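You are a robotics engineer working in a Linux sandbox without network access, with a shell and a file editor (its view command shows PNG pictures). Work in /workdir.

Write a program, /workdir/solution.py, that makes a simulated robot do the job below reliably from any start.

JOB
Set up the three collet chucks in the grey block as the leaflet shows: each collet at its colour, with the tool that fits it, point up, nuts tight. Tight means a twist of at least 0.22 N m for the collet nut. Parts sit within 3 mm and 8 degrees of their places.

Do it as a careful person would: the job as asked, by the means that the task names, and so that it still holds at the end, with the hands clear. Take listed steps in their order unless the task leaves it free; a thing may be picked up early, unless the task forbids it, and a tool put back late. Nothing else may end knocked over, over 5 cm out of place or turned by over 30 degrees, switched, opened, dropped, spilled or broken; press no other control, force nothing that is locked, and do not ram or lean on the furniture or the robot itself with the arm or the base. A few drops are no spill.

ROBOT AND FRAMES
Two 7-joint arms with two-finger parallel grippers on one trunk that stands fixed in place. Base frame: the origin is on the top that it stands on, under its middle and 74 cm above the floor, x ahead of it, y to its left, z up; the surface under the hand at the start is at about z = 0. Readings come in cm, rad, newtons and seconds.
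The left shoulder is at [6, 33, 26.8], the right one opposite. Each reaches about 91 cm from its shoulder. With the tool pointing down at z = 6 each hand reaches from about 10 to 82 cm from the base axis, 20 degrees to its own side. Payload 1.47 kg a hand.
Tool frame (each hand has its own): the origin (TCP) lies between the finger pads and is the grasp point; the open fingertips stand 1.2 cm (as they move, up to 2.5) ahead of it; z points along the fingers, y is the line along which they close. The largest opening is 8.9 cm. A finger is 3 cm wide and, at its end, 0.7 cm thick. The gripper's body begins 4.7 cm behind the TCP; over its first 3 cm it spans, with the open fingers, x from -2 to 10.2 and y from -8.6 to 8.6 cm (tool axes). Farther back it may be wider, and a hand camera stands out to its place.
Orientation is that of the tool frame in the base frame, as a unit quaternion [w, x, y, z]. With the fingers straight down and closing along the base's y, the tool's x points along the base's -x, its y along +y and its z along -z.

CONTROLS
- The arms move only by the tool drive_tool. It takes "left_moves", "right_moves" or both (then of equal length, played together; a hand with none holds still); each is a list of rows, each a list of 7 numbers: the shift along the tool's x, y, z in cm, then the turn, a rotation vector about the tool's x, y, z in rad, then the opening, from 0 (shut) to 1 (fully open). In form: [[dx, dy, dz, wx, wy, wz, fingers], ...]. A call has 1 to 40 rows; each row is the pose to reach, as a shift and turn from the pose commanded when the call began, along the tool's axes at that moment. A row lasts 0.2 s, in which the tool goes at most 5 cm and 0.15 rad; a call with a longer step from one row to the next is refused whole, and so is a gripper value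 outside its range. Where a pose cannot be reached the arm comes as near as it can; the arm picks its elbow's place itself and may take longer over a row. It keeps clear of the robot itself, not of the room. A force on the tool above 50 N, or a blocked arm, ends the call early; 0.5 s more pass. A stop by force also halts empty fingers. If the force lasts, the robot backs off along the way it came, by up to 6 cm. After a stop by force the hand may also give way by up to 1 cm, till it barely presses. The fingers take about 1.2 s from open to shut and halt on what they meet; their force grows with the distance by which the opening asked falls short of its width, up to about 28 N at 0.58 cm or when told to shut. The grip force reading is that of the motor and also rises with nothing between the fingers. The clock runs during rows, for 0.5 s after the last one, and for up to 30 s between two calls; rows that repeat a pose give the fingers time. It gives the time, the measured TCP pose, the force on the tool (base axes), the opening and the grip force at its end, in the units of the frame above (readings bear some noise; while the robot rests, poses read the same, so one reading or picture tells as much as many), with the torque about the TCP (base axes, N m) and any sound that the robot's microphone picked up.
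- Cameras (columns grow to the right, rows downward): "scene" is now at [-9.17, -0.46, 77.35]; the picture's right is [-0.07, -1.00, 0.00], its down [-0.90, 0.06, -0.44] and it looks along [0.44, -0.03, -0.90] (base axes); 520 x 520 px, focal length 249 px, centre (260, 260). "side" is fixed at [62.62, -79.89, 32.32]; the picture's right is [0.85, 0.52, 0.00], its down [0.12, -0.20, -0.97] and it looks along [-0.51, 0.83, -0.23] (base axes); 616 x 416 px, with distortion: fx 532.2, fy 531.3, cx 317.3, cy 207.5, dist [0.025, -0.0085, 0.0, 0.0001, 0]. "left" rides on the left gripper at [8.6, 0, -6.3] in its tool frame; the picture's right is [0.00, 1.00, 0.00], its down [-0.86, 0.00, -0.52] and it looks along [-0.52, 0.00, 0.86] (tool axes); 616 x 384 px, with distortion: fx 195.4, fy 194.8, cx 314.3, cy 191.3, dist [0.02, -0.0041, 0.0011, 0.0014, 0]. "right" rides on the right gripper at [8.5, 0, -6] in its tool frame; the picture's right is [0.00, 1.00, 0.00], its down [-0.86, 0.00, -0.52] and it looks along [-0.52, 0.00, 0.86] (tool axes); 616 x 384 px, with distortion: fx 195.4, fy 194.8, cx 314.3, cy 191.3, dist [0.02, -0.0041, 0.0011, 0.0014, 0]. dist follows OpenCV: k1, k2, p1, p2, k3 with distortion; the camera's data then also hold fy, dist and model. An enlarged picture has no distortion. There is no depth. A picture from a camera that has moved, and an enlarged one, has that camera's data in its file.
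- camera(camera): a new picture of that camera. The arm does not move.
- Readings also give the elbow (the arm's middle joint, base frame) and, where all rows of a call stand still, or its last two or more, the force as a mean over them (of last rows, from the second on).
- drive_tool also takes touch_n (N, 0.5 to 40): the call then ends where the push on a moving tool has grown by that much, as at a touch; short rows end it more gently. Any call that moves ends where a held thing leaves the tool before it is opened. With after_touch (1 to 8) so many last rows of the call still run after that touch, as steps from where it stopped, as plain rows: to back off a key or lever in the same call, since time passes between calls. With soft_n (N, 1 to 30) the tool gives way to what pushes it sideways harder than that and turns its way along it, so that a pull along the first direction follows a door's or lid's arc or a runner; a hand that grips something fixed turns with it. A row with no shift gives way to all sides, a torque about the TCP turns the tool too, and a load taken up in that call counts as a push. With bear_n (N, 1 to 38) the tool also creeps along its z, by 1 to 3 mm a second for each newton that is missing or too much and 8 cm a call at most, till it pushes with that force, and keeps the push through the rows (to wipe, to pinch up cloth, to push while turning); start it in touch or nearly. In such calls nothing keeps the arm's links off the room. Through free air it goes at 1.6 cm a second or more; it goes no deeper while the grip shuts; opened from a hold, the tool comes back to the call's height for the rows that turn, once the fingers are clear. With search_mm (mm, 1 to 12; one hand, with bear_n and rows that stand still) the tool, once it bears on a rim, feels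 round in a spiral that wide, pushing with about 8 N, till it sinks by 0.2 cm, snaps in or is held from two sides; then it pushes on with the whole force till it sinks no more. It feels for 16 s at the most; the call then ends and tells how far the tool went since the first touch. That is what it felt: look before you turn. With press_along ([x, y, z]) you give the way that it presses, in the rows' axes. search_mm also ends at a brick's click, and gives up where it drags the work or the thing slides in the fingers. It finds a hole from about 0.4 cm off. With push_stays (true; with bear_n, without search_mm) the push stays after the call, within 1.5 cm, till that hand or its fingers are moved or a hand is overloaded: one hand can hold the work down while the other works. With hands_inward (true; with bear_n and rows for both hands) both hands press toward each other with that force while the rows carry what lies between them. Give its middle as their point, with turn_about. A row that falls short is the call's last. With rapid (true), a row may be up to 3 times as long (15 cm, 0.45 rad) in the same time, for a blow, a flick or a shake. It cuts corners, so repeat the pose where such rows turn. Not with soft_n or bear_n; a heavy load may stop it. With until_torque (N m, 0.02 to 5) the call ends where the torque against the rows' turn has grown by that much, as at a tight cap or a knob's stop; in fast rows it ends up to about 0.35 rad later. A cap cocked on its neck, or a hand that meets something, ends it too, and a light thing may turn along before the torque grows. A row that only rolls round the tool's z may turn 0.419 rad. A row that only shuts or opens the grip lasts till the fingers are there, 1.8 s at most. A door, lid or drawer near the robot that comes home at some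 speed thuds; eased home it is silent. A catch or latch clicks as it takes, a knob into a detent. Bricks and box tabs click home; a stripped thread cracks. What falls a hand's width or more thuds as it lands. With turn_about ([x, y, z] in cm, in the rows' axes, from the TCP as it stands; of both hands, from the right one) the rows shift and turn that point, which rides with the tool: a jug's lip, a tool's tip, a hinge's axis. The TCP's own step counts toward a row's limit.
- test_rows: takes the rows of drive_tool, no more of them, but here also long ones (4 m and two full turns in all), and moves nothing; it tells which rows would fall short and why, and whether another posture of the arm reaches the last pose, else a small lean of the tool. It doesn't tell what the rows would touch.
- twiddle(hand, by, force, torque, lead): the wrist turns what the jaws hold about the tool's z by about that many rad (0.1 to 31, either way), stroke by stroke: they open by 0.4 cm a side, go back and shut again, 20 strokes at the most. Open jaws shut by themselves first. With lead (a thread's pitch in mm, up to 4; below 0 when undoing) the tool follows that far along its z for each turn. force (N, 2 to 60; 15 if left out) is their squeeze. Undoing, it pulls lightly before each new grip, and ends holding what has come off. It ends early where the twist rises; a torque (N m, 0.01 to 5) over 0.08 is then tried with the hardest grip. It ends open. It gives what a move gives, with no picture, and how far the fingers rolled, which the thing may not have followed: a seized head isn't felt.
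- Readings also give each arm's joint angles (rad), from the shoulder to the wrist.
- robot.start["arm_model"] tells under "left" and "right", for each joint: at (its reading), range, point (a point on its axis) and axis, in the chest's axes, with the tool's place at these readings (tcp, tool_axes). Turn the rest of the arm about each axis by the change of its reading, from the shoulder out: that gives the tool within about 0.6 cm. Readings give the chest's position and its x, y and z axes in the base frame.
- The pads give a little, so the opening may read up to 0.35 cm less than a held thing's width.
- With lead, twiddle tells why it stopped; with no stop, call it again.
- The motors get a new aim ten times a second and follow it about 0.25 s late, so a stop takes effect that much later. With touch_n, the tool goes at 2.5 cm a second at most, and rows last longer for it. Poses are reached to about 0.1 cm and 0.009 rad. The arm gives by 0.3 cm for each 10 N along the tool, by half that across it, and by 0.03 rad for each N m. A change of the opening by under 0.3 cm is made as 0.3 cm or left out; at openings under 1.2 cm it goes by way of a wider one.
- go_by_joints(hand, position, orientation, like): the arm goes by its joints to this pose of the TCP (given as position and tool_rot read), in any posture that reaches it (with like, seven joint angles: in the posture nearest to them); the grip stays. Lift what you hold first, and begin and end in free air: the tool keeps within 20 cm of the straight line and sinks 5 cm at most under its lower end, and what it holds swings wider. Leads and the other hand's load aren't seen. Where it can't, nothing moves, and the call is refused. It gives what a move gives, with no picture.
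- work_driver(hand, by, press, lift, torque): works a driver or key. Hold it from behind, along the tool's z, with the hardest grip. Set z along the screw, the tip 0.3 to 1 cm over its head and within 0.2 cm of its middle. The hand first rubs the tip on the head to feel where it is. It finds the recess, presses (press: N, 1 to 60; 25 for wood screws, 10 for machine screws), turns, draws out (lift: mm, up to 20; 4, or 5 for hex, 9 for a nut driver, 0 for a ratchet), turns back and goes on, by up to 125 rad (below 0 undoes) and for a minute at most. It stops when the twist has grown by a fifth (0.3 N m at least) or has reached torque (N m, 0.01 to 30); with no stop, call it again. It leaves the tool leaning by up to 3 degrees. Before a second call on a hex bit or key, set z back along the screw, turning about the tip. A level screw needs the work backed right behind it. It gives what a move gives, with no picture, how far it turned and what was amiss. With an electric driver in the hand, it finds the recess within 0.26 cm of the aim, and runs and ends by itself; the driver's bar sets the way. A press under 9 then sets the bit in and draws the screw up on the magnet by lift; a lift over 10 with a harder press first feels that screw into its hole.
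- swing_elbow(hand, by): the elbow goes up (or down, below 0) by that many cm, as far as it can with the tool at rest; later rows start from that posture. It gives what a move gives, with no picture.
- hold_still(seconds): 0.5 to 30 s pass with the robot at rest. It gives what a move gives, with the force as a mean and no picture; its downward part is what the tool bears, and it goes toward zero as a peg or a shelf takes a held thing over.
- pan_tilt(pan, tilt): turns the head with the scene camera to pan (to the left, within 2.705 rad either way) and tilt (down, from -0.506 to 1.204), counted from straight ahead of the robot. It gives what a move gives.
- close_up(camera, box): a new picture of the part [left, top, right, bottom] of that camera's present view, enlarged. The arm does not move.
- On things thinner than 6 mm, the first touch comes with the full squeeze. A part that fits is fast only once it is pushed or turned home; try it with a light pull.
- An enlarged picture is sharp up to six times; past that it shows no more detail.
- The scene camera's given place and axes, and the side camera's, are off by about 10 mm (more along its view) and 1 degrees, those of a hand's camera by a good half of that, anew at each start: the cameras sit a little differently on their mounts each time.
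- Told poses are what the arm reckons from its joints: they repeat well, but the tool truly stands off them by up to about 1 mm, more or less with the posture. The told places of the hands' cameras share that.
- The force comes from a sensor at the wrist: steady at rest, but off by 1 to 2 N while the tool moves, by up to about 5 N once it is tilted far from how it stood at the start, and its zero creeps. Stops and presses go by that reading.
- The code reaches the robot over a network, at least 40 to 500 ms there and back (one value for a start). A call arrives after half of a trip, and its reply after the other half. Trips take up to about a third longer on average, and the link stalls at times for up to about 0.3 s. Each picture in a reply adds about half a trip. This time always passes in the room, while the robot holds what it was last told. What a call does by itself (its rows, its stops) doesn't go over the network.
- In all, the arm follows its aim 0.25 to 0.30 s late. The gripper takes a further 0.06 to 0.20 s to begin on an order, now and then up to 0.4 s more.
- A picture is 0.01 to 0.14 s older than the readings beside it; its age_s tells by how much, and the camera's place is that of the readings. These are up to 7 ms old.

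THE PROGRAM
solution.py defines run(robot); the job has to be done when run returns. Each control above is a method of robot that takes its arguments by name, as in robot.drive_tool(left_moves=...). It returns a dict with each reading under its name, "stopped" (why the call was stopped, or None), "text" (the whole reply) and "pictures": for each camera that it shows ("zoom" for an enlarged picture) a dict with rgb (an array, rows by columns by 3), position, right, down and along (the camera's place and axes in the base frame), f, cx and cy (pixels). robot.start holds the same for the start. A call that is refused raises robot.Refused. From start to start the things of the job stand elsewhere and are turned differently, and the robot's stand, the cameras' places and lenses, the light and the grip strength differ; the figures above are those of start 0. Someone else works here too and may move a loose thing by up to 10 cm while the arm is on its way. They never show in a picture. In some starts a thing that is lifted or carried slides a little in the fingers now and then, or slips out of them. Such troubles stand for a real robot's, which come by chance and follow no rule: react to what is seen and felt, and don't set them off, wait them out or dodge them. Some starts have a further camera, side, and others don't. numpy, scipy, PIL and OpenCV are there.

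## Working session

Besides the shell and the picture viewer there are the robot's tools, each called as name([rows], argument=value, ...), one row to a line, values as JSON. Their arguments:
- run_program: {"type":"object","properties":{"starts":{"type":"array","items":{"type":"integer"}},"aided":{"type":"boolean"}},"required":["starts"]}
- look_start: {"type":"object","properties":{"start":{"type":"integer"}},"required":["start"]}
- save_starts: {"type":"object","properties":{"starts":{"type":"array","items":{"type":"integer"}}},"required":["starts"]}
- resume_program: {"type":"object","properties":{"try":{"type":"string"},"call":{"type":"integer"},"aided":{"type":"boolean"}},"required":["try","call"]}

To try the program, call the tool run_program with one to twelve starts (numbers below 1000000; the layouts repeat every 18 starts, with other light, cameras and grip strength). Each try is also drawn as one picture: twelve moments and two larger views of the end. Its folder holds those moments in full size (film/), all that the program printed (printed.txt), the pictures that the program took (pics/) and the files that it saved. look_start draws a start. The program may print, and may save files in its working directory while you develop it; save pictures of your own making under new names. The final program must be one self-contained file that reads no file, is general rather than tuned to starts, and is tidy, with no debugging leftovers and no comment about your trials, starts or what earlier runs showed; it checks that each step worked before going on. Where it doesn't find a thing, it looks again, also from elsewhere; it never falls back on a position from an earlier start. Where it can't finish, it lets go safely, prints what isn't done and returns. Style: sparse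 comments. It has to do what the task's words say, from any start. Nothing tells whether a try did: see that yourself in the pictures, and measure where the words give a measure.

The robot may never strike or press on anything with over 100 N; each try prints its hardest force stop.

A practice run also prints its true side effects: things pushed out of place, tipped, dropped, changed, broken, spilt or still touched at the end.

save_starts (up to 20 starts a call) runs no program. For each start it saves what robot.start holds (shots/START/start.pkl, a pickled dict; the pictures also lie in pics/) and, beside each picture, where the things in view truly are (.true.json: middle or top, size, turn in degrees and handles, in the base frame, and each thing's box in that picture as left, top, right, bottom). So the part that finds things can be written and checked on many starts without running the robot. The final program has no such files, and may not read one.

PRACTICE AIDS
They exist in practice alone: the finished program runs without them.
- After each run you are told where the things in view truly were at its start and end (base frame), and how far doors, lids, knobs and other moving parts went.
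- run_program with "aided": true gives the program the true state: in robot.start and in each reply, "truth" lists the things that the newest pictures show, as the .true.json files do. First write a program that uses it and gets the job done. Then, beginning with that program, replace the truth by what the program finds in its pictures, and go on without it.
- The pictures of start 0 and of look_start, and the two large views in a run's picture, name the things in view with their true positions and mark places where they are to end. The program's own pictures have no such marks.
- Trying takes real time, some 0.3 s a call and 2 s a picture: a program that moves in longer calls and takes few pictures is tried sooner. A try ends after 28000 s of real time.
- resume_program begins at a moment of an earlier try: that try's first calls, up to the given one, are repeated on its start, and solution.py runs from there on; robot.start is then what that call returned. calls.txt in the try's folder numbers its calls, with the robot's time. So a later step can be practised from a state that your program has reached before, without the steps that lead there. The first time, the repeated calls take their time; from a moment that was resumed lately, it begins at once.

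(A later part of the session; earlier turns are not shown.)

```bash
cd /workdir && cat src/a_geom.py src/b_kin.py src/d_see.py
```

```text
"""Sets up the three collet chucks in the grey block: chucks, collets, tools, nuts (cm, rad, N)."""
import itertools
from collections import namedtuple

import cv2
import numpy as np
from scipy.ndimage import gaussian_filter1d
from scipy.optimize import least_squares
from scipy.spatial.transform import Rotation


class Trouble(Exception):
    """A step did not work out."""


# ---------------------------------------------------------------- poses and solids

X, Y, Z = np.eye(3)
rad = np.radians
norm = np.linalg.norm


def unit(v):
    return v / np.maximum(norm(v, axis=-1, keepdims=True), 1e-9)


def wrap(angle, period=2 * np.pi):
    return (angle + period / 2) % period - period / 2


def rot(vector):
    return Rotation.from_rotvec(vector).as_matrix()


def rotvec(matrix):
    return Rotation.from_matrix(matrix).as_rotvec()


def pose(at=(0, 0, 0), turn=np.eye(3)):
    T = np.eye(4)
    T[:3, :3], T[:3, 3] = turn, at
    return T


def inverse(T):
    return pose(-T[:3, 3] @ T[:3, :3], T[:3, :3].T)


def apply(T, points):
    return np.asarray(points, float) @ T[:3, :3].T + T[:3, 3]


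def shifted(T, by):
    return pose(T[:3, 3] + by, T[:3, :3])


def turned(T, vector, about):
    R = rot(vector)
    return pose(about + R @ (T[:3, 3] - about), R @ T[:3, :3])


def swing(a, b):
    """The shortest rotation vector that takes direction a to direction b."""
    normal = np.cross(a, b)
    return (unit(normal) if norm(normal) > 1e-6 else unit(np.cross(a, X + 2 * Y))) * np.arctan2(norm(normal), a @ b)


def angle_between(a, b):
    return np.arccos(np.clip(unit(a) @ unit(b), -1, 1))


def bearing(v):
    return np.arctan2(v[1], v[0])


def heading(angle):
    return np.array([np.cos(angle), np.sin(angle), 0])


def facing(yaw, pitch=0):
    """Fingers down, the camera looking towards yaw; a positive pitch raises the camera's side."""
    return rot(Z * yaw) @ np.diag([-1.0, 1, -1]) @ rot(Y * pitch)


def between(A, B, step, turn):
    """Poses along the straight way from A (left out) to B."""
    shift, spin = B[:3, 3] - A[:3, 3], rotvec(A[:3, :3].T @ B[:3, :3])
    n = max(1, int(np.ceil(max(norm(shift) / step, norm(spin) / turn))))
    return [pose(A[:3, 3] + shift * k / n, A[:3, :3] @ rot(spin * k / n)) for k in range(1, n + 1)]


SPHERE = np.array([np.sqrt(1 - z * z) * heading(2.4 * k) + z * Z for k, z in enumerate(np.linspace(-0.99, 0.99, 80))])


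def around(point, radius):
    return point + radius * SPHERE


class Solid:
    """A box (three half sizes) or a cylinder (radius, half length) to keep clear of."""

    def __init__(self, T, half, slack=0.0):
        self.T, self.back, self.half, self.slack = T, inverse(T), np.array(half, float), slack

    @classmethod
    def rod(cls, a, b, radius, slack=0.0):
        a, b = np.array(a, float), np.array(b, float)
        return cls(pose((a + b) / 2, rot(swing(Z, unit(b - a)))), (radius, norm(b - a) / 2), slack)

    @classmethod
    def ball(cls, centre, radius):
        return cls(pose(centre), (0, 0, 0), radius)

    def corners(self):
        core = np.sign(SPHERE) * self.half if len(self.half) == 3 else np.column_stack(
            [unit(SPHERE[:, :2]) * self.half[0], np.clip(1.6 * SPHERE[:, 2], -1, 1) * self.half[1]])
        return apply(self.T, core + self.slack * SPHERE)

    def distance(self, points):
        p = np.abs(apply(self.back, points))
        if len(self.half) == 2:
            p = np.stack([np.hypot(p[..., 0], p[..., 1]), p[..., 2]], -1)
        p -= self.half
        return norm(np.maximum(p, 0), axis=-1) + np.minimum(p.max(-1), 0) - self.slack


def clearance(centres, radii, solids, sight=5):
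    """The smallest gap between balls (..., n, 3) and the solids, for each leading index; exact up to sight."""
    gap = np.full(centres.shape[:-2], 20.0)
    flat = centres.reshape(-1, 3)
    sizes = np.broadcast_to(radii, centres.shape[:-1]).ravel()
    for solid in solids:
        near = np.flatnonzero(norm(flat - solid.T[:3, 3], axis=1) - sizes < norm(solid.half) + solid.slack + sight)
        if len(near):
            gaps = np.full(len(flat), 20.0)
            gaps[near] = solid.distance(flat[near]) - sizes[near]
            gap = np.minimum(gap, gaps.reshape(centres.shape[:-1]).min(-1))
    return gap


# ---------------------------------------------------------------- the robot's shape

OPENING = 8.88
POLE = [Solid.rod((0, 0, 0), (0, 0, 8), 5.2), Solid(pose((-1.6, 0, 9.3)), (9.7, 2.9, 1.8)),
        Solid.rod((0.2, 0, 10), (-19.5, 0, 75), 2.0), Solid.ball((-14, 0, 78), 9)]


def tip_reach(width):
    """How far the fingertips stand ahead of the TCP at this opening."""
    return np.sqrt(5.5 ** 2 - (width / 2 - 0.9) ** 2) - 2.99


def gripper_balls(width):
    """Rows of x, y, z, radius in the tool frame that fill the fingers, the body and the camera."""
    tip, pad = tip_reach(width), width / 2
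    lever = np.arccos((pad - 0.9) / 5.5) - 0.55
    knuckle = np.array([3.5 + 4.4 * np.cos(lever), -9.1 + 4.4 * np.sin(lever)])
    hinge = np.array([pad + 2.6, tip - 6.1])
    side = [(x, pad + 0.35, tip - z, 0.35) for x in (-1.15, -0.4, 0.4, 1.15) for z in (0.35, 1.0)]
    side += [(x, pad + 0.55, tip - z, 0.55) for x in (-0.95, 0, 0.95) for z in (1.9, 2.8, 3.6)]
    side += [(0, pad + 1.2, tip - 4.6, 1.1), (0, *hinge, 1.2), (0, *knuckle, 1.1), (0, *(knuckle + hinge) / 2, 1.1),
             (0, *(knuckle + (3.5, -9.1)) / 2, 1.2), (0, 3, -6.7, 2.1), (0, 2.2, -9.5, 3.0), (0, 0.8, -13, 4.0)]
    middle = [(0, 0, -6.7, 2.1), (-3.8, 0, -10.5, 1.8), (9.0, 0, -7.0, 2.3), (6.3, 0, -9.5, 1.4), (0, 0, -17, 4.4)]
    return np.array(side + [(x, -y, z, r) for x, y, z, r in side] + middle)


class Chain:
    """Kinematics of one arm; every method takes many postures (rows of joint angles) at once."""

    def __init__(self, model, chest):
        self.zero = np.array(model["at"])
        self.low, self.high = np.array(model["range"]).T
        self.points, self.axes = apply(chest, model["point"]), np.array(model["axis"]) @ chest[:3, :3].T
        self.axes = unit(self.axes)
        self.tool = chest @ pose(model["tcp"], Rotation.from_matrix(np.transpose(model["tool_axes"])).as_matrix())
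        self.cross = np.array([np.cross(np.eye(3), a) for a in self.axes])
        shoulder, upper, elbow, wrist = self.points[[1, 2, 3, 5]]
        bend = wrist + self.axes[4] * ((elbow - wrist) @ self.axes[4])
        neck = self.tool[:3, 3] - 24.7 * self.tool[:3, 2]
        balls = [(1, shoulder, 10.0), (2, upper, 6.0), (2, (shoulder + upper) / 2, 5.5), (3, elbow, 7.0)]
        balls += [(4, bend + (wrist - bend) * k, 5.0) for k in (0.15, 0.35, 0.55, 0.75)]
        balls += [(4, wrist, 5.5), (5, neck, 5.5), (5, (neck + wrist) / 2, 5.5), (5, neck + 4 * self.tool[:3, 2], 4.8)]
        self.link, self.centres, self.radii = (np.array(c) for c in zip(*balls))
        self.base = shoulder * (1, 1, 0)
        self.column = [Solid.rod(self.base, self.base + top * Z, radius)
                       for top, radius in ((1, 6.35), (4, 5.9), (9, 5.3), (31, 4.7))]
        self.column.append(Solid(pose(self.base + (-7.5, 0, 3)), (3.5, 2.5, 3)))

    def links(self, q):
        R, t = np.broadcast_to(np.eye(3), (len(q), 3, 3)), np.zeros((len(q), 3))
        sin, cos = np.sin(q - self.zero)[..., None, None], np.cos(q - self.zero)[..., None, None]
        turns, shifts = [], []
        for j, (K, point) in enumerate(zip(self.cross, self.points)):
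            joint = np.eye(3) + sin[:, j] * K + (1 - cos[:, j]) * (K @ K)
            t = t + R @ point
            R = R @ joint
            t = t - R @ point
            turns.append(R)
            shifts.append(t)
        return np.stack(turns, 1), np.stack(shifts, 1)

    def tools(self, q, links=None):
        R, t = links or self.links(q)
        T = np.tile(np.eye(4), (len(q), 1, 1))
        T[:, :3, :3], T[:, :3, 3] = R[:, 6] @ self.tool[:3, :3], R[:, 6] @ self.tool[:3, 3] + t[:, 6]
        return T

    def balls(self, q):
        R, t = self.links(q)
        return np.einsum("bkij,kj->bki", R[:, self.link], self.centres) + t[:, self.link]

    def solve(self, q, goals, rounds):
        """Least-motion inverse kinematics. Gives the postures and what they miss the goals by."""
        for k in range(rounds + 1):
            R, t = self.links(q)
            T = self.tools(q, (R, t))
            miss = np.hstack([(goals[..., :3, 3] - T[:, :3, 3]) / 20,
                              rotvec(goals[..., :3, :3] @ T[:, :3, :3].transpose(0, 2, 1))])
            if k == rounds:
                return q, 20 * norm(miss, axis=1)
            axes = np.einsum("bkij,kj->bki", R, self.axes)
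            levers = T[:, None, :3, 3] - np.einsum("bkij,kj->bki", R, self.points) - t
            J = np.concatenate([np.cross(axes, levers) / 20, axes], 2)
            step = (J @ np.linalg.solve(J.transpose(0, 2, 1) @ J + 0.002 * np.eye(6), miss[..., None]))[..., 0]
            q = np.clip(q + step / np.maximum(1, np.abs(step).max(1, keepdims=True) / 0.5), self.low, self.high)

    def margin(self, q):
        return np.minimum(q - self.low, self.high - q).min(-1)

    def seeds(self, goal):
        """Starting postures: elbow up and swung to either side, wrist both ways."""
        azimuth = bearing(goal[:3, 3] - 20 * goal[:3, 2] - self.base) * np.sign(self.axes[0, 2])
        same_way = np.sign(self.axes[0, 2] * self.axes[2, 2])
        return np.clip([(azimuth + elbow, -0.2, -elbow * same_way, 2.2, flip, bend, spin)
                        for elbow in (0, -0.8, 0.8) for flip, bend in ((0, 1.2), (2.2, -0.8), (-2.2, -0.8))
                        for spin in (-2, 0, 2)], self.low, self.high)


# ---------------------------------------------------------------- pictures

TABLE, HOLE, DARK, SLATE, STEEL, BRIGHT, RED, BLUE, YELLOW, GOLD, WOOD, PAPER, UNKNOWN = range(13)
SHADES = np.array([(1, 1, 1), (.1, .1, .1), (.3, .27, .32), (.5, .55, .7), (1.05, 1, 1.05), (1.8, 1.6, 1.7),
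                   (1.7, .5, .5), (.5, .7, 1.6), (1.9, 1.4, .3), (1.2, .7, .1), (1.4, 1, .65), (1.6, 1.5, 1.4), (1, 1, 1)])
COLOURED = (RED, BLUE, YELLOW, GOLD, WOOD)


def ramp(x, zero, one):
    return np.clip((x - zero) / (one - zero), 0, 1)


def hues(tones):
    """Lightness, redness and blueness on a log scale."""
    r, g, b = np.moveaxis(np.log(tones + 0.06) - np.log(1.06), -1, 0).astype(np.float32)
    return (r + g + b) / 3, r - g, b - g


def likeness(tones, burnt):
    """For each material, how much each pixel (given relative to the table's colour) looks like it."""
    light, a, b = hues(tones)
    chroma = np.hypot(a, b)
    grey, black = ramp(chroma, 0.28, 0.18), ramp(light, -0.7, -1.05)
    white = burnt * grey * ramp(light, 0.1, 0.2)
    table = ramp(chroma, 0.075, 0.04) * (1 - black) * ramp(light, 0.55, 0.35) * (1 - white)
    cream = ramp(a - b, 0.03, 0.06) * ramp(chroma, 0.2, 0.14) * ramp(light, -0.6, -0.3)
    bluish = ramp(b, 0.035, 0.07) * grey
    dark = np.maximum(black * grey, bluish * ramp(light, -0.05, -0.3) * ramp(a, -0.04, 0))
    warm = ramp(-b, 0.1, 0.2) * ramp(a, 0.03, 0.1) * ramp(a + b, 0.45, 0.25)
    golden = ramp(-b - a, 0.15, 0.35)
    wood = warm * (1 - golden) * ramp(a, 0.1, 0.17)
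    return np.array([
        table, ramp(light, -0.4, -0.8), dark,
        np.maximum(black * grey, bluish * ramp(light, 0.3, 0.1) * ramp(a, 0.06, 0.02)),
        np.maximum(grey * (1 - 0.3 * table - 0.6 * dark), 0.4 * wood), grey * (0.4 + 0.6 * ramp(light, 0, 0.35)),
        ramp(a + b, 0.2, 0.45) * ramp(a, 0.2, 0.35), ramp(b, 0.24, 0.36), warm * golden, warm * golden,
        np.maximum(wood, 0.4 * black), np.clip(cream + white, 0.45, 1) * (1 - table), 1 + 0 * table], np.float32)


def fill(image, uv, value):
    cv2.fillConvexPoly(image, np.round(np.clip(uv, -2e4, 2e4) * 16).astype(np.int32), int(value), shift=4)


def picture_pose(picture):
    axes = np.transpose([picture["right"], picture["down"], picture["along"]])
    return pose(picture["position"], Rotation.from_matrix(axes).as_matrix())


class Lens:
    """A pinhole camera at pose T (x to the right, y down, z along the view)."""

    def __init__(self, T, f, centre, size):
        self.T, self.f, self.centre, self.size = T, f, np.array(centre, float), np.array(size)

    def pixels(self, seen):
        return self.centre + self.f * seen[..., :2] / np.maximum(seen[..., 2:], 0.5)

    def project(self, points):
        return self.pixels(apply(inverse(self.T), points))

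    def at_height(self, uv, z):
        uv = (np.asarray(uv, float) - self.centre) / self.f
        rays = np.concatenate([uv, np.ones_like(uv[..., :1])], -1) @ self.T[:3, :3].T
        return self.T[:3, 3] + rays * (z - self.T[2, 3]) / np.minimum(rays[..., 2:], -0.02)

    def scale(self, point):
        """Pixels for each cm at that point."""
        return self.f / max(0.5, apply(inverse(self.T), point)[2])

    def inside(self, uv, border=0):
        return ((uv >= border) & (uv <= self.size - 1 - border)).all(-1)

    def grid(self):
        return np.stack(np.meshgrid(*map(np.arange, self.size)), -1)


class View(Lens):
    """An undistorted picture whose colours are taken relative to the table's."""

    def __init__(self, picture, camera, tool, width, robot_solids):
        self.rgb = np.asarray(picture["rgb"], np.float32)
        super().__init__(tool @ camera.mount, picture["f"], (picture["cx"] - 0.5, picture["cy"] - 0.5), self.rgb.shape[1::-1])
        self.camera, self.tool, self.width = camera, tool, width
        balls = gripper_balls(width)[:-4]
        self.blocked = self.covered([Solid(s.T, s.half, s.slack + 0.5) for s in robot_solids]
                                    + [Solid.ball(apply(tool, b[:3]), b[3] + 0.25) for b in balls])
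        smooth = cv2.GaussianBlur(self.rgb, (0, 0), 0.9)
        floor = self.at_height(self.grid(), 0)
        self.on_table = (np.abs(floor[..., 0] - 33) < 41) & (np.abs(floor[..., 1]) < 73)
        if camera.tint is None:
            camera.tint = commonest_colour(smooth[(np.abs(floor[..., 0] - 25) < 25) & (np.abs(floor[..., 1]) < 55)])
        light, a, b = hues(smooth / camera.tint)
        bare = self.on_table & (np.hypot(a, b) < 0.03) & (np.abs(light) < 0.6) & (smooth.max(2) < 245)
        tint = np.median(smooth[bare], 0) if bare.mean() > 0.1 else camera.tint
        self.tones = (self.rgb / tint).astype(np.float32)
        self.likeness = likeness(smooth / tint, ramp(smooth.max(2), 238, 250))

    def covered(self, solids):
        image, back = np.zeros(self.size[::-1], np.uint8), inverse(self.T)
        for solid in solids:
            seen = apply(back, solid.corners())
            seen = seen[seen[:, 2] > np.maximum(0.5, 0.05 * norm(seen, axis=1))]
            if len(seen) > 2:
                fill(image, cv2.convexHull(self.pixels(seen).astype(np.float32))[:, 0], 1)
        return image > 0

    def linkage(self):
        """The pixels that the links behind the fingers may cover."""
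        tip, pad = tip_reach(self.width), self.width / 2
        return self.covered([Solid(self.tool @ pose((0, side * (pad + 2.2), tip - 5.9)), (1.9, 1.9, 2.3)) for side in (-1, 1)])

    def error_at(self, point):
        """How well this picture tells the place of a thing there."""
        ray = point - self.T[:3, 3]
        return 0.008 * max(0, norm(ray) - 10) * norm(ray) / max(1, abs(ray[2])) + 0.6 / self.scale(point) + (not self.camera.calibrated)


def commonest_colour(pixels):
    pixels = pixels[pixels.min(1) > 45]
    _, a, b = hues(pixels / 130)
    counts, *bounds = np.histogram2d(a, b, 80, [(-0.4, 0.4)] * 2)
    i, j = np.unravel_index(cv2.GaussianBlur(counts, (0, 0), 1).argmax(), counts.shape)
    return np.median(pixels[np.hypot(a - bounds[0][i] - 0.005, b - bounds[1][j] - 0.005) < 0.025], 0)


class Camera:
    """A hand's camera; mount is its pose in the tool frame."""

    def __init__(self, hand):
        self.hand, self.full = hand, hand.robot.start["pictures"][hand.name]
        self.mount = inverse(hand.T) @ picture_pose(self.full)
        self.tint, self.calibrated = None, False

    def take(self, points):
        """A picture, enlarged so that it just holds the points."""
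        hand, full = self.hand, self.full
        size = np.array(full["rgb"].shape[1::-1])
        uv = np.clip(Lens(hand.T @ self.mount, full["f"], (full["cx"], full["cy"]), size).project(points), 0, size)
        half = size * np.clip(((np.ptp(uv, axis=0) + 14) / size).max() / 2, 1 / 12, 1 / 2)
        centre = np.clip((uv.min(0) + uv.max(0)) / 2, half, size - half)
        box = [int(round(v)) for v in (*(centre - half), *(centre + half))]
        picture = hand.robot.close_up(camera=hand.name, box=box)["pictures"]["zoom"]
        return View(picture, self, hand.T, hand.width, hand.arm() + hand.other.body() + POLE)

    def calibrate(self, table_point):
        self.take(around(table_point, 22))
        views = []
        for width in (1.5, 5, OPENING):
            self.hand.set_gap(width)
            self.hand.rest()
            views.append(self.take(apply(self.hand.T, 1.2 * fingers_shape(width).corners + SPHERE[::4, None] * 0.6).reshape(-1, 3)))
            views[-1].width = width
        mount, support = mount_from_fingers(views, self.mount)
        if support > 0.7:
            self.mount, self.calibrated = mount, True
```

```bash
cd /workdir && cat dev.py lg.py dbg.py fake.py ed.py build.sh
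```

```text
# ======== development harness
import pickle, time, sys, os, traceback
np.set_printoptions(precision=2,suppress=True,linewidth=170)
SHAPES={s.name:s for s in [BLOCK,LEAFLET,CARRIER,RACK,CHUCK,NUT]+COLLETS+TOOLS}
class Dev: truth=None; calls=0; pics=0; job=None; t0=time.time(); robot=None
def say(*a):
    with open('say.txt','a') as f: _print(f'[{Dev.calls} p{Dev.pics-1} {time.time()-Dev.t0:.0f}s]',*a,file=f)
_print=print
def print(*a): say('!!',*a); _print(*a)
def dump(**e):
    with open('log.pkl','ab') as f: pickle.dump(e,f)
class Counted:
    def __init__(s,r): s.r=r; s.start=r.start; s.Refused=r.Refused
    def __getattr__(s,n):
        f=getattr(s.r,n)
        def g(**a):
            Dev.calls+=1
            try: r=f(**a)
            except s.Refused as e: say('REFUSED',n,np.round(a.get('position',0),1),e); raise
            if n=='test_rows' and 'every row is in reach' not in r['text']: say('TEST',r['text'][r['text'].find('(row'):][:150].replace('\n',' '))
            if r.get('stopped') and 'as much as was asked' not in r['stopped']: say('STOPPED',n,r['stopped'][:200],r['left_width'],r['right_width'])
            if 'search_mm' in a: say('SEARCH',r['text'].split('head pan')[-1][20:].replace('\n',' '),r['stopped'])
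            if n=='twiddle': say('twiddle',r[a['hand']+'_position'],r[a['hand']+'_joint angles'][6],r['text'].split('head pan')[-1][20:].replace('\n',' '))
            if r.get('truth'): Dev.truth=r['truth']
            snd=[l for l in r.get('text','').split('\n') if 'sound' in l or 'heard' in l]
            if snd: say(snd)
            return r
        return g
def shp(s): return s.name if s.name in SHAPES and SHAPES[s.name] is s else (s.name,s.key,s.pieces)
_take=Camera.take
def take(self,points):
    v=_take(self,points); h=self.hand; v.n=Dev.pics; Dev.pics+=1
    dump(tag=f'{sys._getframe(1).f_code.co_name} {h.name}',png=cv2.imencode('.png',v.rgb.astype('u1'))[1],f=v.f,centre=v.centre,T=v.T,tool=v.tool,width=v.width,n=v.n,tint=self.tint,
         robot=[(s.T,s.half,s.slack) for s in h.arm()+h.other.body()+POLE],state=state(Dev.job),calls=Dev.calls,truth=Dev.truth)
    return v
Camera.take=take
def wrapf(owner,name,report):
    f=getattr(owner,name) if owner else globals()[name]
    def g(*a,**k):
        r=f(*a,**k); report(r,*a,**k); return r
    setattr(owner,name,g) if owner else globals().__setitem__(name,g)
def fitrep(r,view,shape,starts,frame,*a,**k):
    T,s=r; D=inverse(frame)@T@inverse(starts[0])@frame
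    if sys._getframe(2).f_code.co_name!='sight': say(' fit',shape.name,'sup %.2f'%s,'foot',T[:3,3],'d',(T[:3,3]-starts[0][:3,3])@frame[:3,:3],'deg',np.degrees(rotvec(D[:3,:3])).round(1))
    dump(drawn=view.n,things=[(shp(shape),T)])
wrapf(None,'fit_pose',fitrep)
def obsrep(r,w,view,*a,**k):
    say('observe eye',view.T[:3,3].round(),'missing',[s.name for s in w.due if w.missing(s)]); dump(drawn=view.n,things=[(shp(t.shape),t.T) for t in w.things])
wrapf(World,'observe',obsrep)
def refrep(r,w,thing,views,reach):
    if sys._getframe(2).f_code.co_name!='explain': say(' refine',thing.shape.name,'sup %.2f'%r,thing.T[:3,3],vs(thing.shape,thing.T)); dump(drawn=views[0].n,things=[(shp(thing.shape),thing.T)])
wrapf(World,'refine',refrep)
wrapf(None,'mount_from_fingers',lambda r,*a:say('mount',r[0][:3,3],'%.2f'%r[1]))
def gorep(r,h,routes,*a,**k):
    c=sys._getframe(2).f_code.co_name
    if c!='park' or not r: say('go',c,h.name,'FAILED' if not r else f'{r.poses[-1][:3,3].round(1)} yaw {np.degrees(bearing(-r.poses[-1][:3,0])):.0f} pitch {np.degrees(np.arcsin(r.poses[-1][2,0])):.0f} cost {r.cost:.1f}')
wrapf(Hand,'go',gorep)
def feelrep(r,h,*a,**k):
    if not r or h.held: say(' feel',r,'tcp',h.T[:3,3],'foot',h.held and h.held.T[:3,3],'F',h.readings[h.name+'_ft_force'],'w',h.width)
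wrapf(Hand,'feel',feelrep)
TRUE={'collet chuck':CHUCK,'collet nut':NUT,**{s.name:s for s in COLLETS+TOOLS}}
def vs(shape,T,R=np.eye(3)):
    m=apply(T,shape.middle); c=[t for t in Dev.truth or [] if TRUE.get(t['name']) is shape]
    if not c: return ''
    t=min(c,key=lambda t:norm(t['centre']-m)); return f"true-est {(t['centre']-m)@R} tilt {t['tilt']}/{np.degrees(angle_between(T[:3,2],Z)):.1f}"+(f" yaw {wrap(rad(t['yaw']+90)-bearing(T[:,0]),np.pi)*57.3:.1f}" if shape is CHUCK else '')
_mg=Job.measure_grip
def mg(j,view):
    h=j.hand; R=h.T[:3,:3]; a=vs(h.held.shape,h.held.T,R); _mg(j,view); say(' GRIP prior',a,'| post',vs(h.held.shape,h.held.T,R))
Job.measure_grip=mg
_fp=fit_pose
def sightrep(r,j,socket,part,view): say(' SIGHT',part.shape.name,'sup %.2f'%r[1],'dz %.2f'%(r[0][2,3]-part.seat),vs(part.shape,r[0]))
wrapf(Job,'sight',sightrep)
import io
def state(job):
    class P(pickle.Pickler):
        def persistent_id(s,o):
            if isinstance(o,Hand): return 'hand',o.name
            if isinstance(o,Shape) and SHAPES.get(o.name) is o: return 'shape',o.name
            if isinstance(o,type) and o.__name__ in('Thing','Shape','World','Socket','Part'): return 'class',o.__name__
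        def reducer_override(s,o):
            if type(o) is Part: return Part,tuple(o)
            if type(o) in(Thing,Shape,World,Socket): return object.__new__,(type(o),),o.__dict__
            return NotImplemented
    b=io.BytesIO(); P(b).dump((job.__dict__,{h.name:(h.aim,h.opening,(h.held,h.grip,h.grasp),h.camera.mount,h.camera.tint,h.camera.calibrated) for h in job.hands})); return b.getvalue()
def restore(job,data):
    H={h.name:h for h in job.hands}
    class U(pickle.Unpickler):
        def persistent_load(s,p): return H[p[1]] if p[0]=='hand' else SHAPES[p[1]] if p[0]=='shape' else globals()[p[1]]
    d,hs=U(io.BytesIO(data)).load(); job.__dict__.update(d)
    for n,h in H.items(): h.aim,h.opening,(h.held,h.grip,h.grasp),h.camera.mount,h.camera.tint,h.camera.calibrated=hs[n]
def checkpoint(name):
    f=getattr(Job,name)
    def g(job,socket,*a,**k):
        say('=====',name,socket.name,socket.filled); dump(checkpoint=Dev.calls,state=state(job)); return f(job,socket,*a,**k)
    setattr(Job,name,g)
checkpoint('fill'); checkpoint('tighten')
_init=Job.__init__
def init(job,robot):
    Dev.job=job; _init(job,robot)
    if RESUME:
        with open(RESUME[0],'rb') as f:
            while (e:=pickle.load(f)).get('checkpoint')!=RESUME[1]: pass
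        restore(job,e['state']); Dev.calls=RESUME[1]
Job.__init__=init
RESUME=None
_run=run
def run(robot):
    for n in('left','right'):
        if n not in robot.start['pictures']: robot.start['pictures'][n]=robot.camera(camera=n)['pictures'][n]
    _run(Counted(robot)); say('end')
# offline access to dev logs:  python3 lg.py RUN "[pictures]" cols scale
import glob,sys,time,pickle,io,re
_src=''.join(open(f).read() for f in sorted(glob.glob('/workdir/src/*.py')))
exec(compile(_src,'/workdir/solution.py','exec'))
from logmont import sheet
np.set_printoptions(precision=2,suppress=True,linewidth=170)
SHAPES={s.name:s for s in [BLOCK,LEAFLET,CARRIER,RACK,CHUCK,NUT]+COLLETS+TOOLS}
BY={'collet chuck':CHUCK,'collet nut':NUT,'chuck carrier block':CARRIER,'drill block':RACK,'collet chuck leaflet':LEAFLET,**{s.name:s for s in COLLETS+TOOLS}}
def rundir(run): return sorted(glob.glob(f'/workdir/runs/{run}*' if '_' not in run else f'/workdir/runs/{run.replace("_","_start")}'))[0]
def entries(run):
    out=[]
    with open(rundir(run)+'/log.pkl','rb') as h:
        while True:
            try: out.append(pickle.load(h))
            except EOFError: return out
def pictures(run):
    P={}
    for e in entries(run):
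        if 'png' in e: P[e['n']]=e; e['drawn']=[]
        elif 'drawn' in e: P[e['drawn']]['drawn']+=e['things']
    return P
class Cam:
    def __init__(s,e): s.tint=e['tint']; s.mount=inverse(e['tool'])@e['T']; s.calibrated=True
def mkview(e):
    v=View(dict(rgb=cv2.imdecode(e['png'],1),f=e['f'],cx=e['centre'][0]+.5,cy=e['centre'][1]+.5),Cam(e),e['tool'],e['width'],[Solid(*s) for s in e['robot']]); v.e=e; v.n=e['n']
    return v
def draw(view,things,z=1,gamma=1,blocked=False):
    im=cv2.resize((255*(view.rgb/255)**gamma).astype('u1'),None,fx=z,fy=z,interpolation=cv2.INTER_CUBIC)
    if blocked and z==1: im[view.blocked]=im[view.blocked]*(1,.8,.8)
    for s,T in things:
        s=SHAPES[s] if isinstance(s,str) else Shape(*s,bulk=[None]) if isinstance(s,tuple) else s; seen=inverse(view.T)@T
        if apply(seen,s.middle)[2]<3: continue
        pts,n,a,b=Edges.sample(view,s,seen,None)
        for u in view.pixels(apply(seen,pts[a!=b]))[::2]:
            if abs(u).max()<5000: cv2.circle(im,tuple(np.round(((u+.5)*z-.5)*16).astype(int).tolist()),8,(0,255,0),-1,cv2.LINE_AA,4)
    return im
class Stub:
    def __init__(s,n): s.name=n
def unstate(data,H=None):
    H=H or {n:Stub(n) for n in('left','right')}
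    class U(pickle.Unpickler):
        def persistent_load(s,p): return H[p[1]] if p[0]=='hand' else SHAPES[p[1]] if p[0]=='shape' else (lambda *a:Part(*a[:len(Part._fields)])) if p[1]=='Part' else globals()[p[1]]
        def find_class(s,m,n): return globals()[n] if n in globals() and m in('solution','__main__','program') else super().find_class(m,n)
    return U(io.BytesIO(data)).load()
def show(items,cols=3,z=1,gamma=1,blocked=False):
    ims=[];tags=[];cache={}
    for run,n in items:
        P=cache.setdefault(run,None) or pictures(run); cache[run]=P
        if n in P: e=P[n]; ims.append(draw(mkview(e),e['drawn'],z,gamma,blocked)); tags.append(f"{run} p{n} {e['tag']}")
    sheet(ims,'/workdir/v/a.png',cols,1,tags)
if __name__=='__main__':
    a=sys.argv[1:]; items=[]
    while a and ':' in a[0]: r,ns=a.pop(0).split(':'); items+=[(r,n) for n in np.ravel(eval(ns)).tolist()]
    show(items,**eval('dict('+','.join(a)+')'))
from lg import *
import lg
def debug(run,n,names):
    e=pictures(run)[n]; v=mkview(e); W=unstate(e['state'])[0]['world']
    m0,r0,s0=Evidence.match,World.refine,Evidence.spots
    def m(s,shape,poses,reach):
        r=m0(s,shape,poses,reach)
        if shape.name in names and r.share>.05: print('  match',shape.name,len(poses),r.T[:3,3],'up %.1f gain %.1f share %.2f seen %.2f clut %.2f'%(r.T[2,2],r.gain,r.share,r.seen,r.clutter))
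        return r
    def rf(w,t,views,reach):
        r=r0(w,t,views,reach)
        if t.shape.name in names: print('  refine',t.shape.name,t.T[:3,3],'sup %.2f'%r); out.append((t.shape,t.T))
        return r
    def sp(s,shape,c,l):
        r=s0(s,shape,c,l)
        if any(SHAPES[x].key==shape.key for x in names): print('spots',shape.name,np.round(r).tolist())
        return r
    out=[]; Evidence.match,World.refine,Evidence.spots=m,rf,sp
    print('==',run,n); W.observe(v); Evidence.match,World.refine,Evidence.spots=m0,r0,s0
    print('missing',[s.name for s in W.due if W.missing(s)])
    return draw(v,out,blocked=True)
if __name__=='__main__':
    sheet([debug(r,int(n),x.replace('_',' ').split(',')) for r,n,x in (a.split(':') for a in sys.argv[1:])],'v/a.png',3)
# kinematic stand-in for planning tests:  python3 fake.py LAYOUTS
import sys,json
import lg; from lg import *
def truth(n):
    T={}
    for f in glob.glob(f'/workdir/shots/{n%18}/pics/*.true.json'):
        for t in json.load(open(f))['things']: T[t['name'],tuple(np.round(t['centre']))]=t
    return list(T.values())
def true_things(n,rng):
    out=[]
    for t in truth(n):
        sh=BY.get(t['name'],BLOCK); R=rot(Z*rad(t['yaw']+(90 if sh in(CARRIER,RACK,LEAFLET,CHUCK) else 0)))
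        if t['tilt']>45: R=rot(Z*rad(LYING.get((n,round(t['centre'][0])),t['yaw'])))@rot(Y*rad(t['tilt']))@rot(Z*rng.uniform(0,0.001))
        T=pose(np.array(t['centre'])-R@Z*sh.length/2,R)
        if t['tilt']>45: T=sh.settled(T)
        if sh is LEAFLET: T[2,3]=0
        out.append(Thing(sh,T,0.3))
    return out
LYING={(0, 21): 130, (4, 29): 2, (4, 26): -46, (6, 15): 61, (7, 19): 144, (10, 23): -175, (11, 18): -176, (11, 37): 17, (14, 50): 31, (16, 26): 111}
BLOCKS={0:(27,-5),1:(27,5),2:(27,-20),3:(22,-30),4:(27,-25),5:(27,5),6:(22,-20),7:(22,-10),8:(27,-15),9:(27,-15),10:(27,5),11:(27,-15),12:(27,-15),13:(27,-5),14:(27,-10),15:(27,-5),16:(27,-10),17:(27,-15)}
class Refused(Exception): pass
class Fake:
    Refused=Refused
    def __init__(s,n):
        s.start=pickle.load(open(f'/workdir/shots/{n}/start.pkl','rb')); s.t=0; s.calls=0; s.job=None
        chest=pose(s.start["chest position"], np.transpose(s.start["chest axes"]))
        s.ch={h:Chain(s.start['arm_model'][h],chest) for h in('left','right')}
        s.q={h:np.array(s.start[h+'_joint angles']) for h in s.ch}; s.w={h:8.88 for h in s.ch}; s.grab=3; s.start.update(s.read())
    def T(s,h): return s.ch[h].tools(s.q[h][None])[0]
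    def read(s,stopped=None):
        r=dict(stopped=stopped,text=''); s.calls+=1
        for h in s.ch:
            T=s.T(h); x,y,z,w=Rotation.from_matrix(T[:3,:3]).as_quat()
            r.update({h+'_position':T[:3,3],h+'_tool_rot':[w,x,y,z],h+'_joint angles':s.q[h],h+'_width':s.w[h],h+'_ft_force':[0,0,0],h+'_torque':[0,0,0]})
        return r
    def play(s,a):
        h='left' if 'left_moves' in a else 'right'; rows=np.array(a[h+'_moves']); T0=s.T(h); q=s.q[h][None]; ok=True; last=T0
        for r in rows:
            T=T0@pose(r[:3],rot(r[3:6]))
            for U in between(last,T,3,.15): q,m=s.ch[h].solve(q,U[None],4)
            ok&=m[0]<.3; last=T
        return h,q[0],ok,rows
    def drive_tool(s,**a):
        h,q,ok,rows=s.play(a); s.q[h]=q; s.t+=.2*len(rows)+.8
        P=[pose()]+[pose(r[:3],rot(r[3:6])) for r in rows]
        for A,B in zip(P,P[1:]):
            D=inverse(A)@B; assert norm(D[:3,3])<=5 and norm(rotvec(D[:3,:3]))<=.15,D
        if not ok: say('   fell short')
        s.w[h]=rows[-1,6]*8.88 or s.grab
        return s.read()
    def test_rows(s,**a): return dict(text='every row is in reach' if s.play(a)[2] else 'short')
    def go_by_joints(s,hand,position,orientation,like):
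        w,x,y,z=orientation; q,m=s.ch[hand].solve(np.array([like]),pose(position,Rotation.from_quat([x,y,z,w]).as_matrix())[None],10)
        s.t+=3; s.q[hand]=q[0]; return s.read()
    def hold_still(s,seconds): s.t+=seconds; return s.read()
    def twiddle(s,**a): s.t+=80; return s.read('torque asked for')
LOG=[]
def say(*a): LOG.append(' '.join(map(str,a))); VERBOSE and print(*a)
VERBOSE=False
lg.print=lambda *a:say('!!',*a)
Camera.take=lambda s,p:View.__new__(View)
View.T=np.eye(4)
World.observe=lambda s,v:None
World.refine=lambda s,*a:1.0
Job.locate=lambda *a:None
Job.measure_grip=lambda *a:1.0
Job.examine=lambda j,s,p:j.seat_pose(s,p.seat)
Camera.calibrate=lambda s,p:setattr(s,'calibrated',True)
Job.employ=lambda j,h,p:j.use(h)
_pick=Job.pick
def pick(j,s,*a): say('== pick',s.name,s.part.shape.name); return _pick(j,s,*a)
Job.pick=pick
_go=Hand.go
def go(h,routes,*a,**k):
    t=time.time(); r=_go(h,routes,*a,**k); c=sys._getframe(1).f_code.co_name
    if r and isinstance(r.tag,Hold): h.robot.grab=r.tag.width
    if c!='park' or not r: say(('go' if r and r.cost<4 else '!! go'),c,h.name,f'FAILED {len(routes)}' if not r else f'{r.poses[-1][:3,3].round(1)} yaw {np.degrees(bearing(-r.poses[-1][:3,0])):.0f} pitch {np.degrees(np.arcsin(r.poses[-1][2,0])):.0f} cost {r.cost:.1f} J6 {h.q[5]:.1f}',f'{time.time()-t:.1f}s')
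    return r
Hand.go=go
def make(n,seed=0):
    r=Fake(n); j=Job(r); j.world.things=true_things(n,np.random.default_rng(seed))
    run=f'024_{n}' if n<9 else f'025_{n}'; W=unstate([e for e in entries(run) if 'checkpoint' in e][-1]['state'])[0]['world']
    j.world.things+=[t for t in W.things if t.shape is not BLOCK and j.world.missing(t.shape) and all(norm((t.middle-u.middle)[:2])>2 for u in j.world.every(t.shape))]
    if not j.world.every(BLOCK): j.world.things.append(Thing(BLOCK,pose((*BLOCKS[n],0))))
    for t in j.world.things:
        if t.shape in TOOLS: t.holder=j.world.every(RACK)[0]
    j.bare[:]=1
    j.search=lambda done,*a:done()
    return r,j
if __name__=='__main__':
    VERBOSE='v' in sys.argv
    for n in np.ravel(eval(sys.argv[1])).tolist():
        LOG.clear(); t=time.time(); r,j=make(n)
        try: j.do()
        except Trouble as e: say('!! STOP',e)
        print('layout',n,f'{time.time()-t:.0f}s calls {r.calls} sim {r.t:.0f}s undone {len(j.undone())}')
        if not VERBOSE:
            out=[f'{p} | {l}' for k,l in enumerate(LOG) if '!!' in l for p in [[x for x in LOG[:k] if '==' in x][-1]]]
            print('\n'.join(list(dict.fromkeys(re.sub(r' [\d.]+s$','',o) for o in out))[:8]))
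def sub(f,a,b,n=1):
    f=f if '/' in f or f.endswith('.py') else [x for x in __import__('glob').glob('/workdir/src/*.py') if x.split('/')[-1].startswith(f)][0]
    s=open(f).read(); assert s.count(a)>=1,(f,a); assert n==0 or s.count(a)==n,(f,a,s.count(a)); open(f,'w').write(s.replace(a,b))
def cut(f,a,b,new):
    f=f if '/' in f or f.endswith('.py') else [x for x in __import__('glob').glob('/workdir/src/*.py') if x.split('/')[-1].startswith(f)][0]
    s=open(f).read(); i=s.index(a); j=s.index(b,i+1) if b else len(s); open(f,'w').write(s[:i]+new+s[j:])
#!/bin/bash
# build.sh [extra files...] -> solution.py
cd /workdir; cat src/*.py "$@" > solution.py; python3 -m py_compile solution.py && wc -l solution.py
```

```bash
cd /workdir && head -60 runs/028_start16/say.txt | cut -c1-220; echo ......; grep -n -B3 -A1 "not where it was" runs/028_start6/say.txt | cut -c1-220 | head -70
```

```text
[5 p-1 6s] go look right [38.7 -8.1 33.7] yaw -0 pitch 15 cost 0.2
[15 p3 15s] mount [ 8.78  0.65 -6.67] 0.97
[16 p4 32s] observe eye [32. -7. 42.] missing ['leaflet']
[19 p4 40s] go look right [ 7.6  0.5 34.4] yaw -150 pitch 0 cost 1.5
[20 p5 41s]  refine grey block sup 0.96 [26.98 -9.93 -0.  ] 
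[20 p5 41s] observe eye [15.  4. 41.] missing ['leaflet']
[22 p5 44s] go look right [ 50.5 -12.1  33.3] yaw 150 pitch 15 cost 0.2
[23 p6 45s] observe eye [ 56. -16.  42.] missing []
[23 p6 45s] ===== fill red 0
[23 p6 46s] go approach right FAILED
[28 p6 55s] go look left [26.3 13.5 29.6] yaw 90 pitch 15 cost 0.8
[38 p10 63s] mount [ 9.02 -0.34 -6.88] 0.98
[39 p11 65s] go approach left FAILED
[41 p11 68s] go approach left [48.3 10.3  9.4] yaw 75 pitch 0 cost 0.0
[43 p12 72s] observe eye [46.  1. 28.] missing []
[45 p13 76s]  refine chuck sup 0.87 [48.26 10.32  0.  ] true-est [ 0.04 -0.02  0.  ] tilt 0/0.0 yaw -0.0
[50 p13 86s] go insert left [27.  -2.5 11.5] yaw 133 pitch 0 cost 0.0
[51 p14 87s]  fit chuck sup 0.92 foot [26.9  -2.34 11.86] d [-0.05 -0.02  0.08] deg [ 0.2  0.3 -0.1]
[51 p14 87s]  GRIP prior true-est [ 0.04 -0.05 -0.06] tilt 0/0.3 yaw -1.0 | post true-est [ 0.05 -0.05 -0.07] tilt 0/0.3 yaw -1.0
[51 p14 87s]  fit grey block sup 0.89 foot [ 26.98 -10.06  -0.  ] d [ 0.02 -0.1   0.  ] deg [0.  0.  0.2]
[52 p14 96s]  feel False tcp [27.   -2.53 10.06] foot [26.98 -2.48  0.63] F [-0.3, -0.5, -2.6] w 3.0
[55 p15 100s]  SIGHT chuck sup 0.78 dz -0.01 true-est [0.02 0.03 0.09] tilt 0/0.0 yaw -0.6
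[55 p15 100s] ===== fill blue 0
[55 p15 101s] go approach left FAILED
[57 p15 107s] go approach right FAILED
[60 p15 110s] TEST (row 18: joint 2, 7 at its end (1 is at the shoulder); short by 0.4 cm and 0.454 rad; another posture of the arm reaches the last pose)
[61 p15 112s] TEST (row 17: joint 2, 7 at its end (1 is at the shoulder); short by 0.3 cm and 0.297 rad; another posture of the arm reaches the last pose)
[62 p15 113s] TEST (row 16: joint 2, 7 at its end (1 is at the shoulder); short by 0.2 cm and 0.209 rad; another posture of the arm reaches the last pose)
[67 p15 116s] go approach left [43.6 29.3  9.4] yaw -165 pitch 0 cost 0.0
[69 p16 119s] observe eye [52. 32. 28.] missing []
[71 p17 123s]  refine chuck sup 0.84 [43.59 29.38  0.  ] true-est [0.01 0.02 0.  ] tilt 0/0.0 yaw 0.6
[76 p17 134s] go insert left [ 27.  -10.   11.5] yaw -133 pitch 0 cost 0.0
[77 p18 135s]  fit chuck sup 0.91 foot [ 26.88 -10.08  11.93] d [-0.05  0.03  0.11] deg [-0.3  0.3 -0.3]
[77 p18 135s]  GRIP prior true-est [ 0.02 -0.02  0.04] tilt 0/0.1 yaw 0.8 | post true-est [ 0.02 -0.02  0.02] tilt 0/0.1 yaw 0.7
[77 p18 135s]  fit grey block sup 0.84 foot [ 27. -10.  -0.] d [0.03 0.06 0.  ] deg [ 0.   0.  -0.2]
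[78 p18 144s]  feel False tcp [27.02 -9.96 10.06] foot [26.99 -9.96  0.65] F [0.1, -0.2, -3.1] w 3.0
[81 p19 147s]  SIGHT chuck sup 0.83 dz 0.01 true-est [-0.01 -0.03  0.07] tilt 1/0.0 yaw 0.5
[81 p19 147s] ===== fill yellow 0
[81 p19 148s] go approach left FAILED
[83 p19 153s] go approach right FAILED
[84 p19 156s] TEST (row 12: joint 2, 7 at its end (1 is at the shoulder); short by 2.5 cm and 2.164 rad; another posture of the arm reaches the last pose)
[85 p19 157s] TEST (row 12: joint 2, 7 at its end (1 is at the shoulder); short by 2.4 cm and 2.164 rad; another posture of the arm reaches the last pose)
[86 p19 157s] TEST (row 1: the arm would meet the robot's body; short by 54.9 cm and 0.803 rad; another posture of the arm reaches the last pose)
[91 p19 162s] go approach right [26.8  5.3  3.8] yaw -69 pitch -1 cost 4.1
[93 p20 165s] observe eye [24. 14. 22.] missing []
[93 p20 165s] !! yellow: a part has been moved
[93 p20 165s] !! yellow: the chuck is out of reach
[93 p20 165s] !! yellow: the chuck is out of reach
[93 p20 165s] !! yellow: the chuck is out of reach
[93 p20 165s] !! yellow: the chuck is out of reach
[93 p20 165s] !! yellow: the chuck is out of reach
[93 p20 166s] !! yellow: the chuck is out of reach
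[93 p20 166s] !! yellow: the chuck is out of reach
[93 p20 166s] !! yellow: the chuck is out of reach
[93 p20 166s] !! yellow: the chuck is out of reach
[93 p20 166s] !! yellow: the chuck is out of reach
[93 p20 166s] !! yellow: the chuck is out of reach
[93 p20 166s] !! Stopped: the chuck could not be set in at yellow.
[95 p20 171s] !! Not done: red collet at red, gold drill at red, nut at red, blue collet at blue, silver reamer at blue, nut at blue, chuck at yellow, yellow collet at yellow, black tap at yellow, nut at yellow, tighteni
[95 p20 171s] end
......
167-[310 p61 601s] go approach right [ 38.  -37.2   8.5] yaw 45 pitch 0 cost 0.0
168-[312 p62 602s] observe eye [ 32. -43.  26.] missing []
169-[314 p63 605s]  refine silver reamer sup 0.27 [ 37.97 -37.14   0.5 ] true-est [ 0.23 -0.56  0.  ] tilt 0/0.0
170:[314 p63 605s] !! blue: the silver reamer is not where it was
171-[316 p63 607s] go look right [ 35.8 -34.9  28.8] yaw 120 pitch 0 cost 0.8
--
174-[320 p64 614s] go approach right [ 38.  -37.2   8.5] yaw 45 pitch 0 cost 0.0
175-[322 p65 616s] observe eye [ 32. -43.  26.] missing []
176-[324 p66 618s]  refine silver reamer sup 0.24 [ 37.94 -37.17   0.5 ] true-est [ 0.26 -0.53  0.  ] tilt 0/0.0
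177:[324 p66 618s] !! blue: the silver reamer is not where it was
178-[326 p66 620s] go look right [ 35.8 -34.9  28.8] yaw 120 pitch 0 cost 0.8
--
181-[330 p67 627s] go approach right [ 38.  -37.2   8.5] yaw 45 pitch 0 cost 0.0
182-[332 p68 628s] observe eye [ 32. -43.  26.] missing []
183-[334 p69 631s]  refine silver reamer sup 0.24 [ 37.91 -37.17   0.5 ] true-est [ 0.29 -0.53  0.  ] tilt 0/0.0
184:[334 p69 631s] !! blue: the silver reamer is not where it was
185-[336 p69 633s] go look right [ 35.8 -34.9  28.8] yaw 120 pitch 0 cost 0.8
--
188-[340 p70 639s] go approach right [ 38.  -37.2   8.5] yaw 45 pitch 0 cost 0.0
189-[342 p71 641s] observe eye [ 32. -43.  26.] missing []
190-[344 p72 643s]  refine silver reamer sup 0.24 [ 37.94 -37.17   0.5 ] true-est [ 0.26 -0.53  0.  ] tilt 0/0.0
191:[344 p72 643s] !! blue: the silver reamer is not where it was
192-[346 p72 646s] go look right [ 35.8 -34.9  28.8] yaw 120 pitch 0 cost 0.8
--
195-[350 p73 652s] go approach right [ 38.  -37.2   8.5] yaw 45 pitch 0 cost 0.0
196-[352 p74 654s] observe eye [ 32. -43.  26.] missing []
197-[354 p75 656s]  refine silver reamer sup 0.22 [ 37.89 -37.2    0.5 ] true-est [ 0.31 -0.5   0.  ] tilt 0/0.0
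198:[354 p75 656s] !! blue: the silver reamer is not where it was
199-[356 p75 658s] go look right [ 35.8 -34.9  28.8] yaw 120 pitch 0 cost 0.8
--
203-[362 p77 666s]  refine grey block sup 0.83 [ 22.3  -20.39  -0.  ] 
204-[362 p77 667s] observe eye [ 33. -44.  26.] missing []
205-[364 p78 669s]  refine silver reamer sup 0.35 [ 38.01 -37.65   0.5 ] true-est [ 0.19 -0.05  0.  ] tilt 0/0.0
206:[364 p78 669s] !! blue: the silver reamer is not where it was
207-[366 p78 671s] go look right [ 35.8 -34.9  28.8] yaw 120 pitch 0 cost 0.8
--
210-[370 p79 678s] go approach right [ 38.  -37.2   8.5] yaw 45 pitch 0 cost 0.0
211-[372 p80 679s] observe eye [ 32. -43.  26.] missing []
212-[374 p81 682s]  refine silver reamer sup 0.21 [ 37.91 -37.21   0.5 ] true-est [ 0.29 -0.49  0.  ] tilt 0/0.0
213:[374 p81 682s] !! blue: the silver reamer is not where it was
214-[376 p81 684s] go look right [ 35.8 -34.9  28.8] yaw 120 pitch 0 cost 0.8
--
218-[382 p83 691s]  refine grey block sup 0.85 [ 22.3  -20.36  -0.  ] 
219-[382 p83 692s] observe eye [ 33. -44.  26.] missing []
220-[384 p84 694s]  refine silver reamer sup 0.31 [ 38.   -37.63   0.5 ] true-est [ 0.2  -0.07  0.  ] tilt 0/0.0
221:[384 p84 694s] !! blue: the silver reamer is not where it was
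222-[386 p84 696s] go look right [ 35.8 -34.9  28.8] yaw 120 pitch 0 cost 0.8
--
226-[392 p86 704s]  refine grey block sup 0.86 [ 22.33 -20.44  -0.  ] 
227-[392 p86 704s] observe eye [ 33. -44.  26.] missing []
228-[394 p87 707s]  refine silver reamer sup 0.31 [ 38.05 -37.62   0.5 ] true-est [ 0.15 -0.08  0.  ] tilt 0/0.0
229:[394 p87 707s] !! blue: the silver reamer is not where it was
230-[396 p87 709s] go look right [ 35.8 -34.9  28.8] yaw 120 pitch 0 cost 0.8
--
234-[402 p89 718s]  refine grey block sup 0.86 [ 22.31 -20.42  -0.  ] 
235-[402 p89 718s] observe eye [ 33. -44.  26.] missing []
236-[404 p90 721s]  refine silver reamer sup 0.31 [ 38.02 -37.62   0.5 ] true-est [ 0.18 -0.08  0.  ] tilt 0/0.0
237:[404 p90 721s] !! blue: the silver reamer is not where it was
238-[406 p90 723s] go look right [ 35.8 -34.9  28.8] yaw 120 pitch 0 cost 0.8
--
242-[412 p92 731s]  refine grey block sup 0.84 [ 22.31 -20.39  -0.  ] 
243-[412 p92 732s] observe eye [ 33. -44.  26.] missing []
244-[414 p93 734s]  refine silver reamer sup 0.16 [ 38.12 -37.22   0.5 ] true-est [ 0.08 -0.48  0.  ] tilt 0/0.0
245:[414 p93 734s] !! blue: the silver reamer is not where it was
246-[416 p93 736s] go look right [ 43.6 -30.5  27.6] yaw 60 pitch 15 cost 0.2
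```

```bash
cd /workdir && python3 lg.py 028_16:4,20 028_6:62,63,77,78 cols=3
```

```text
(no output)
```

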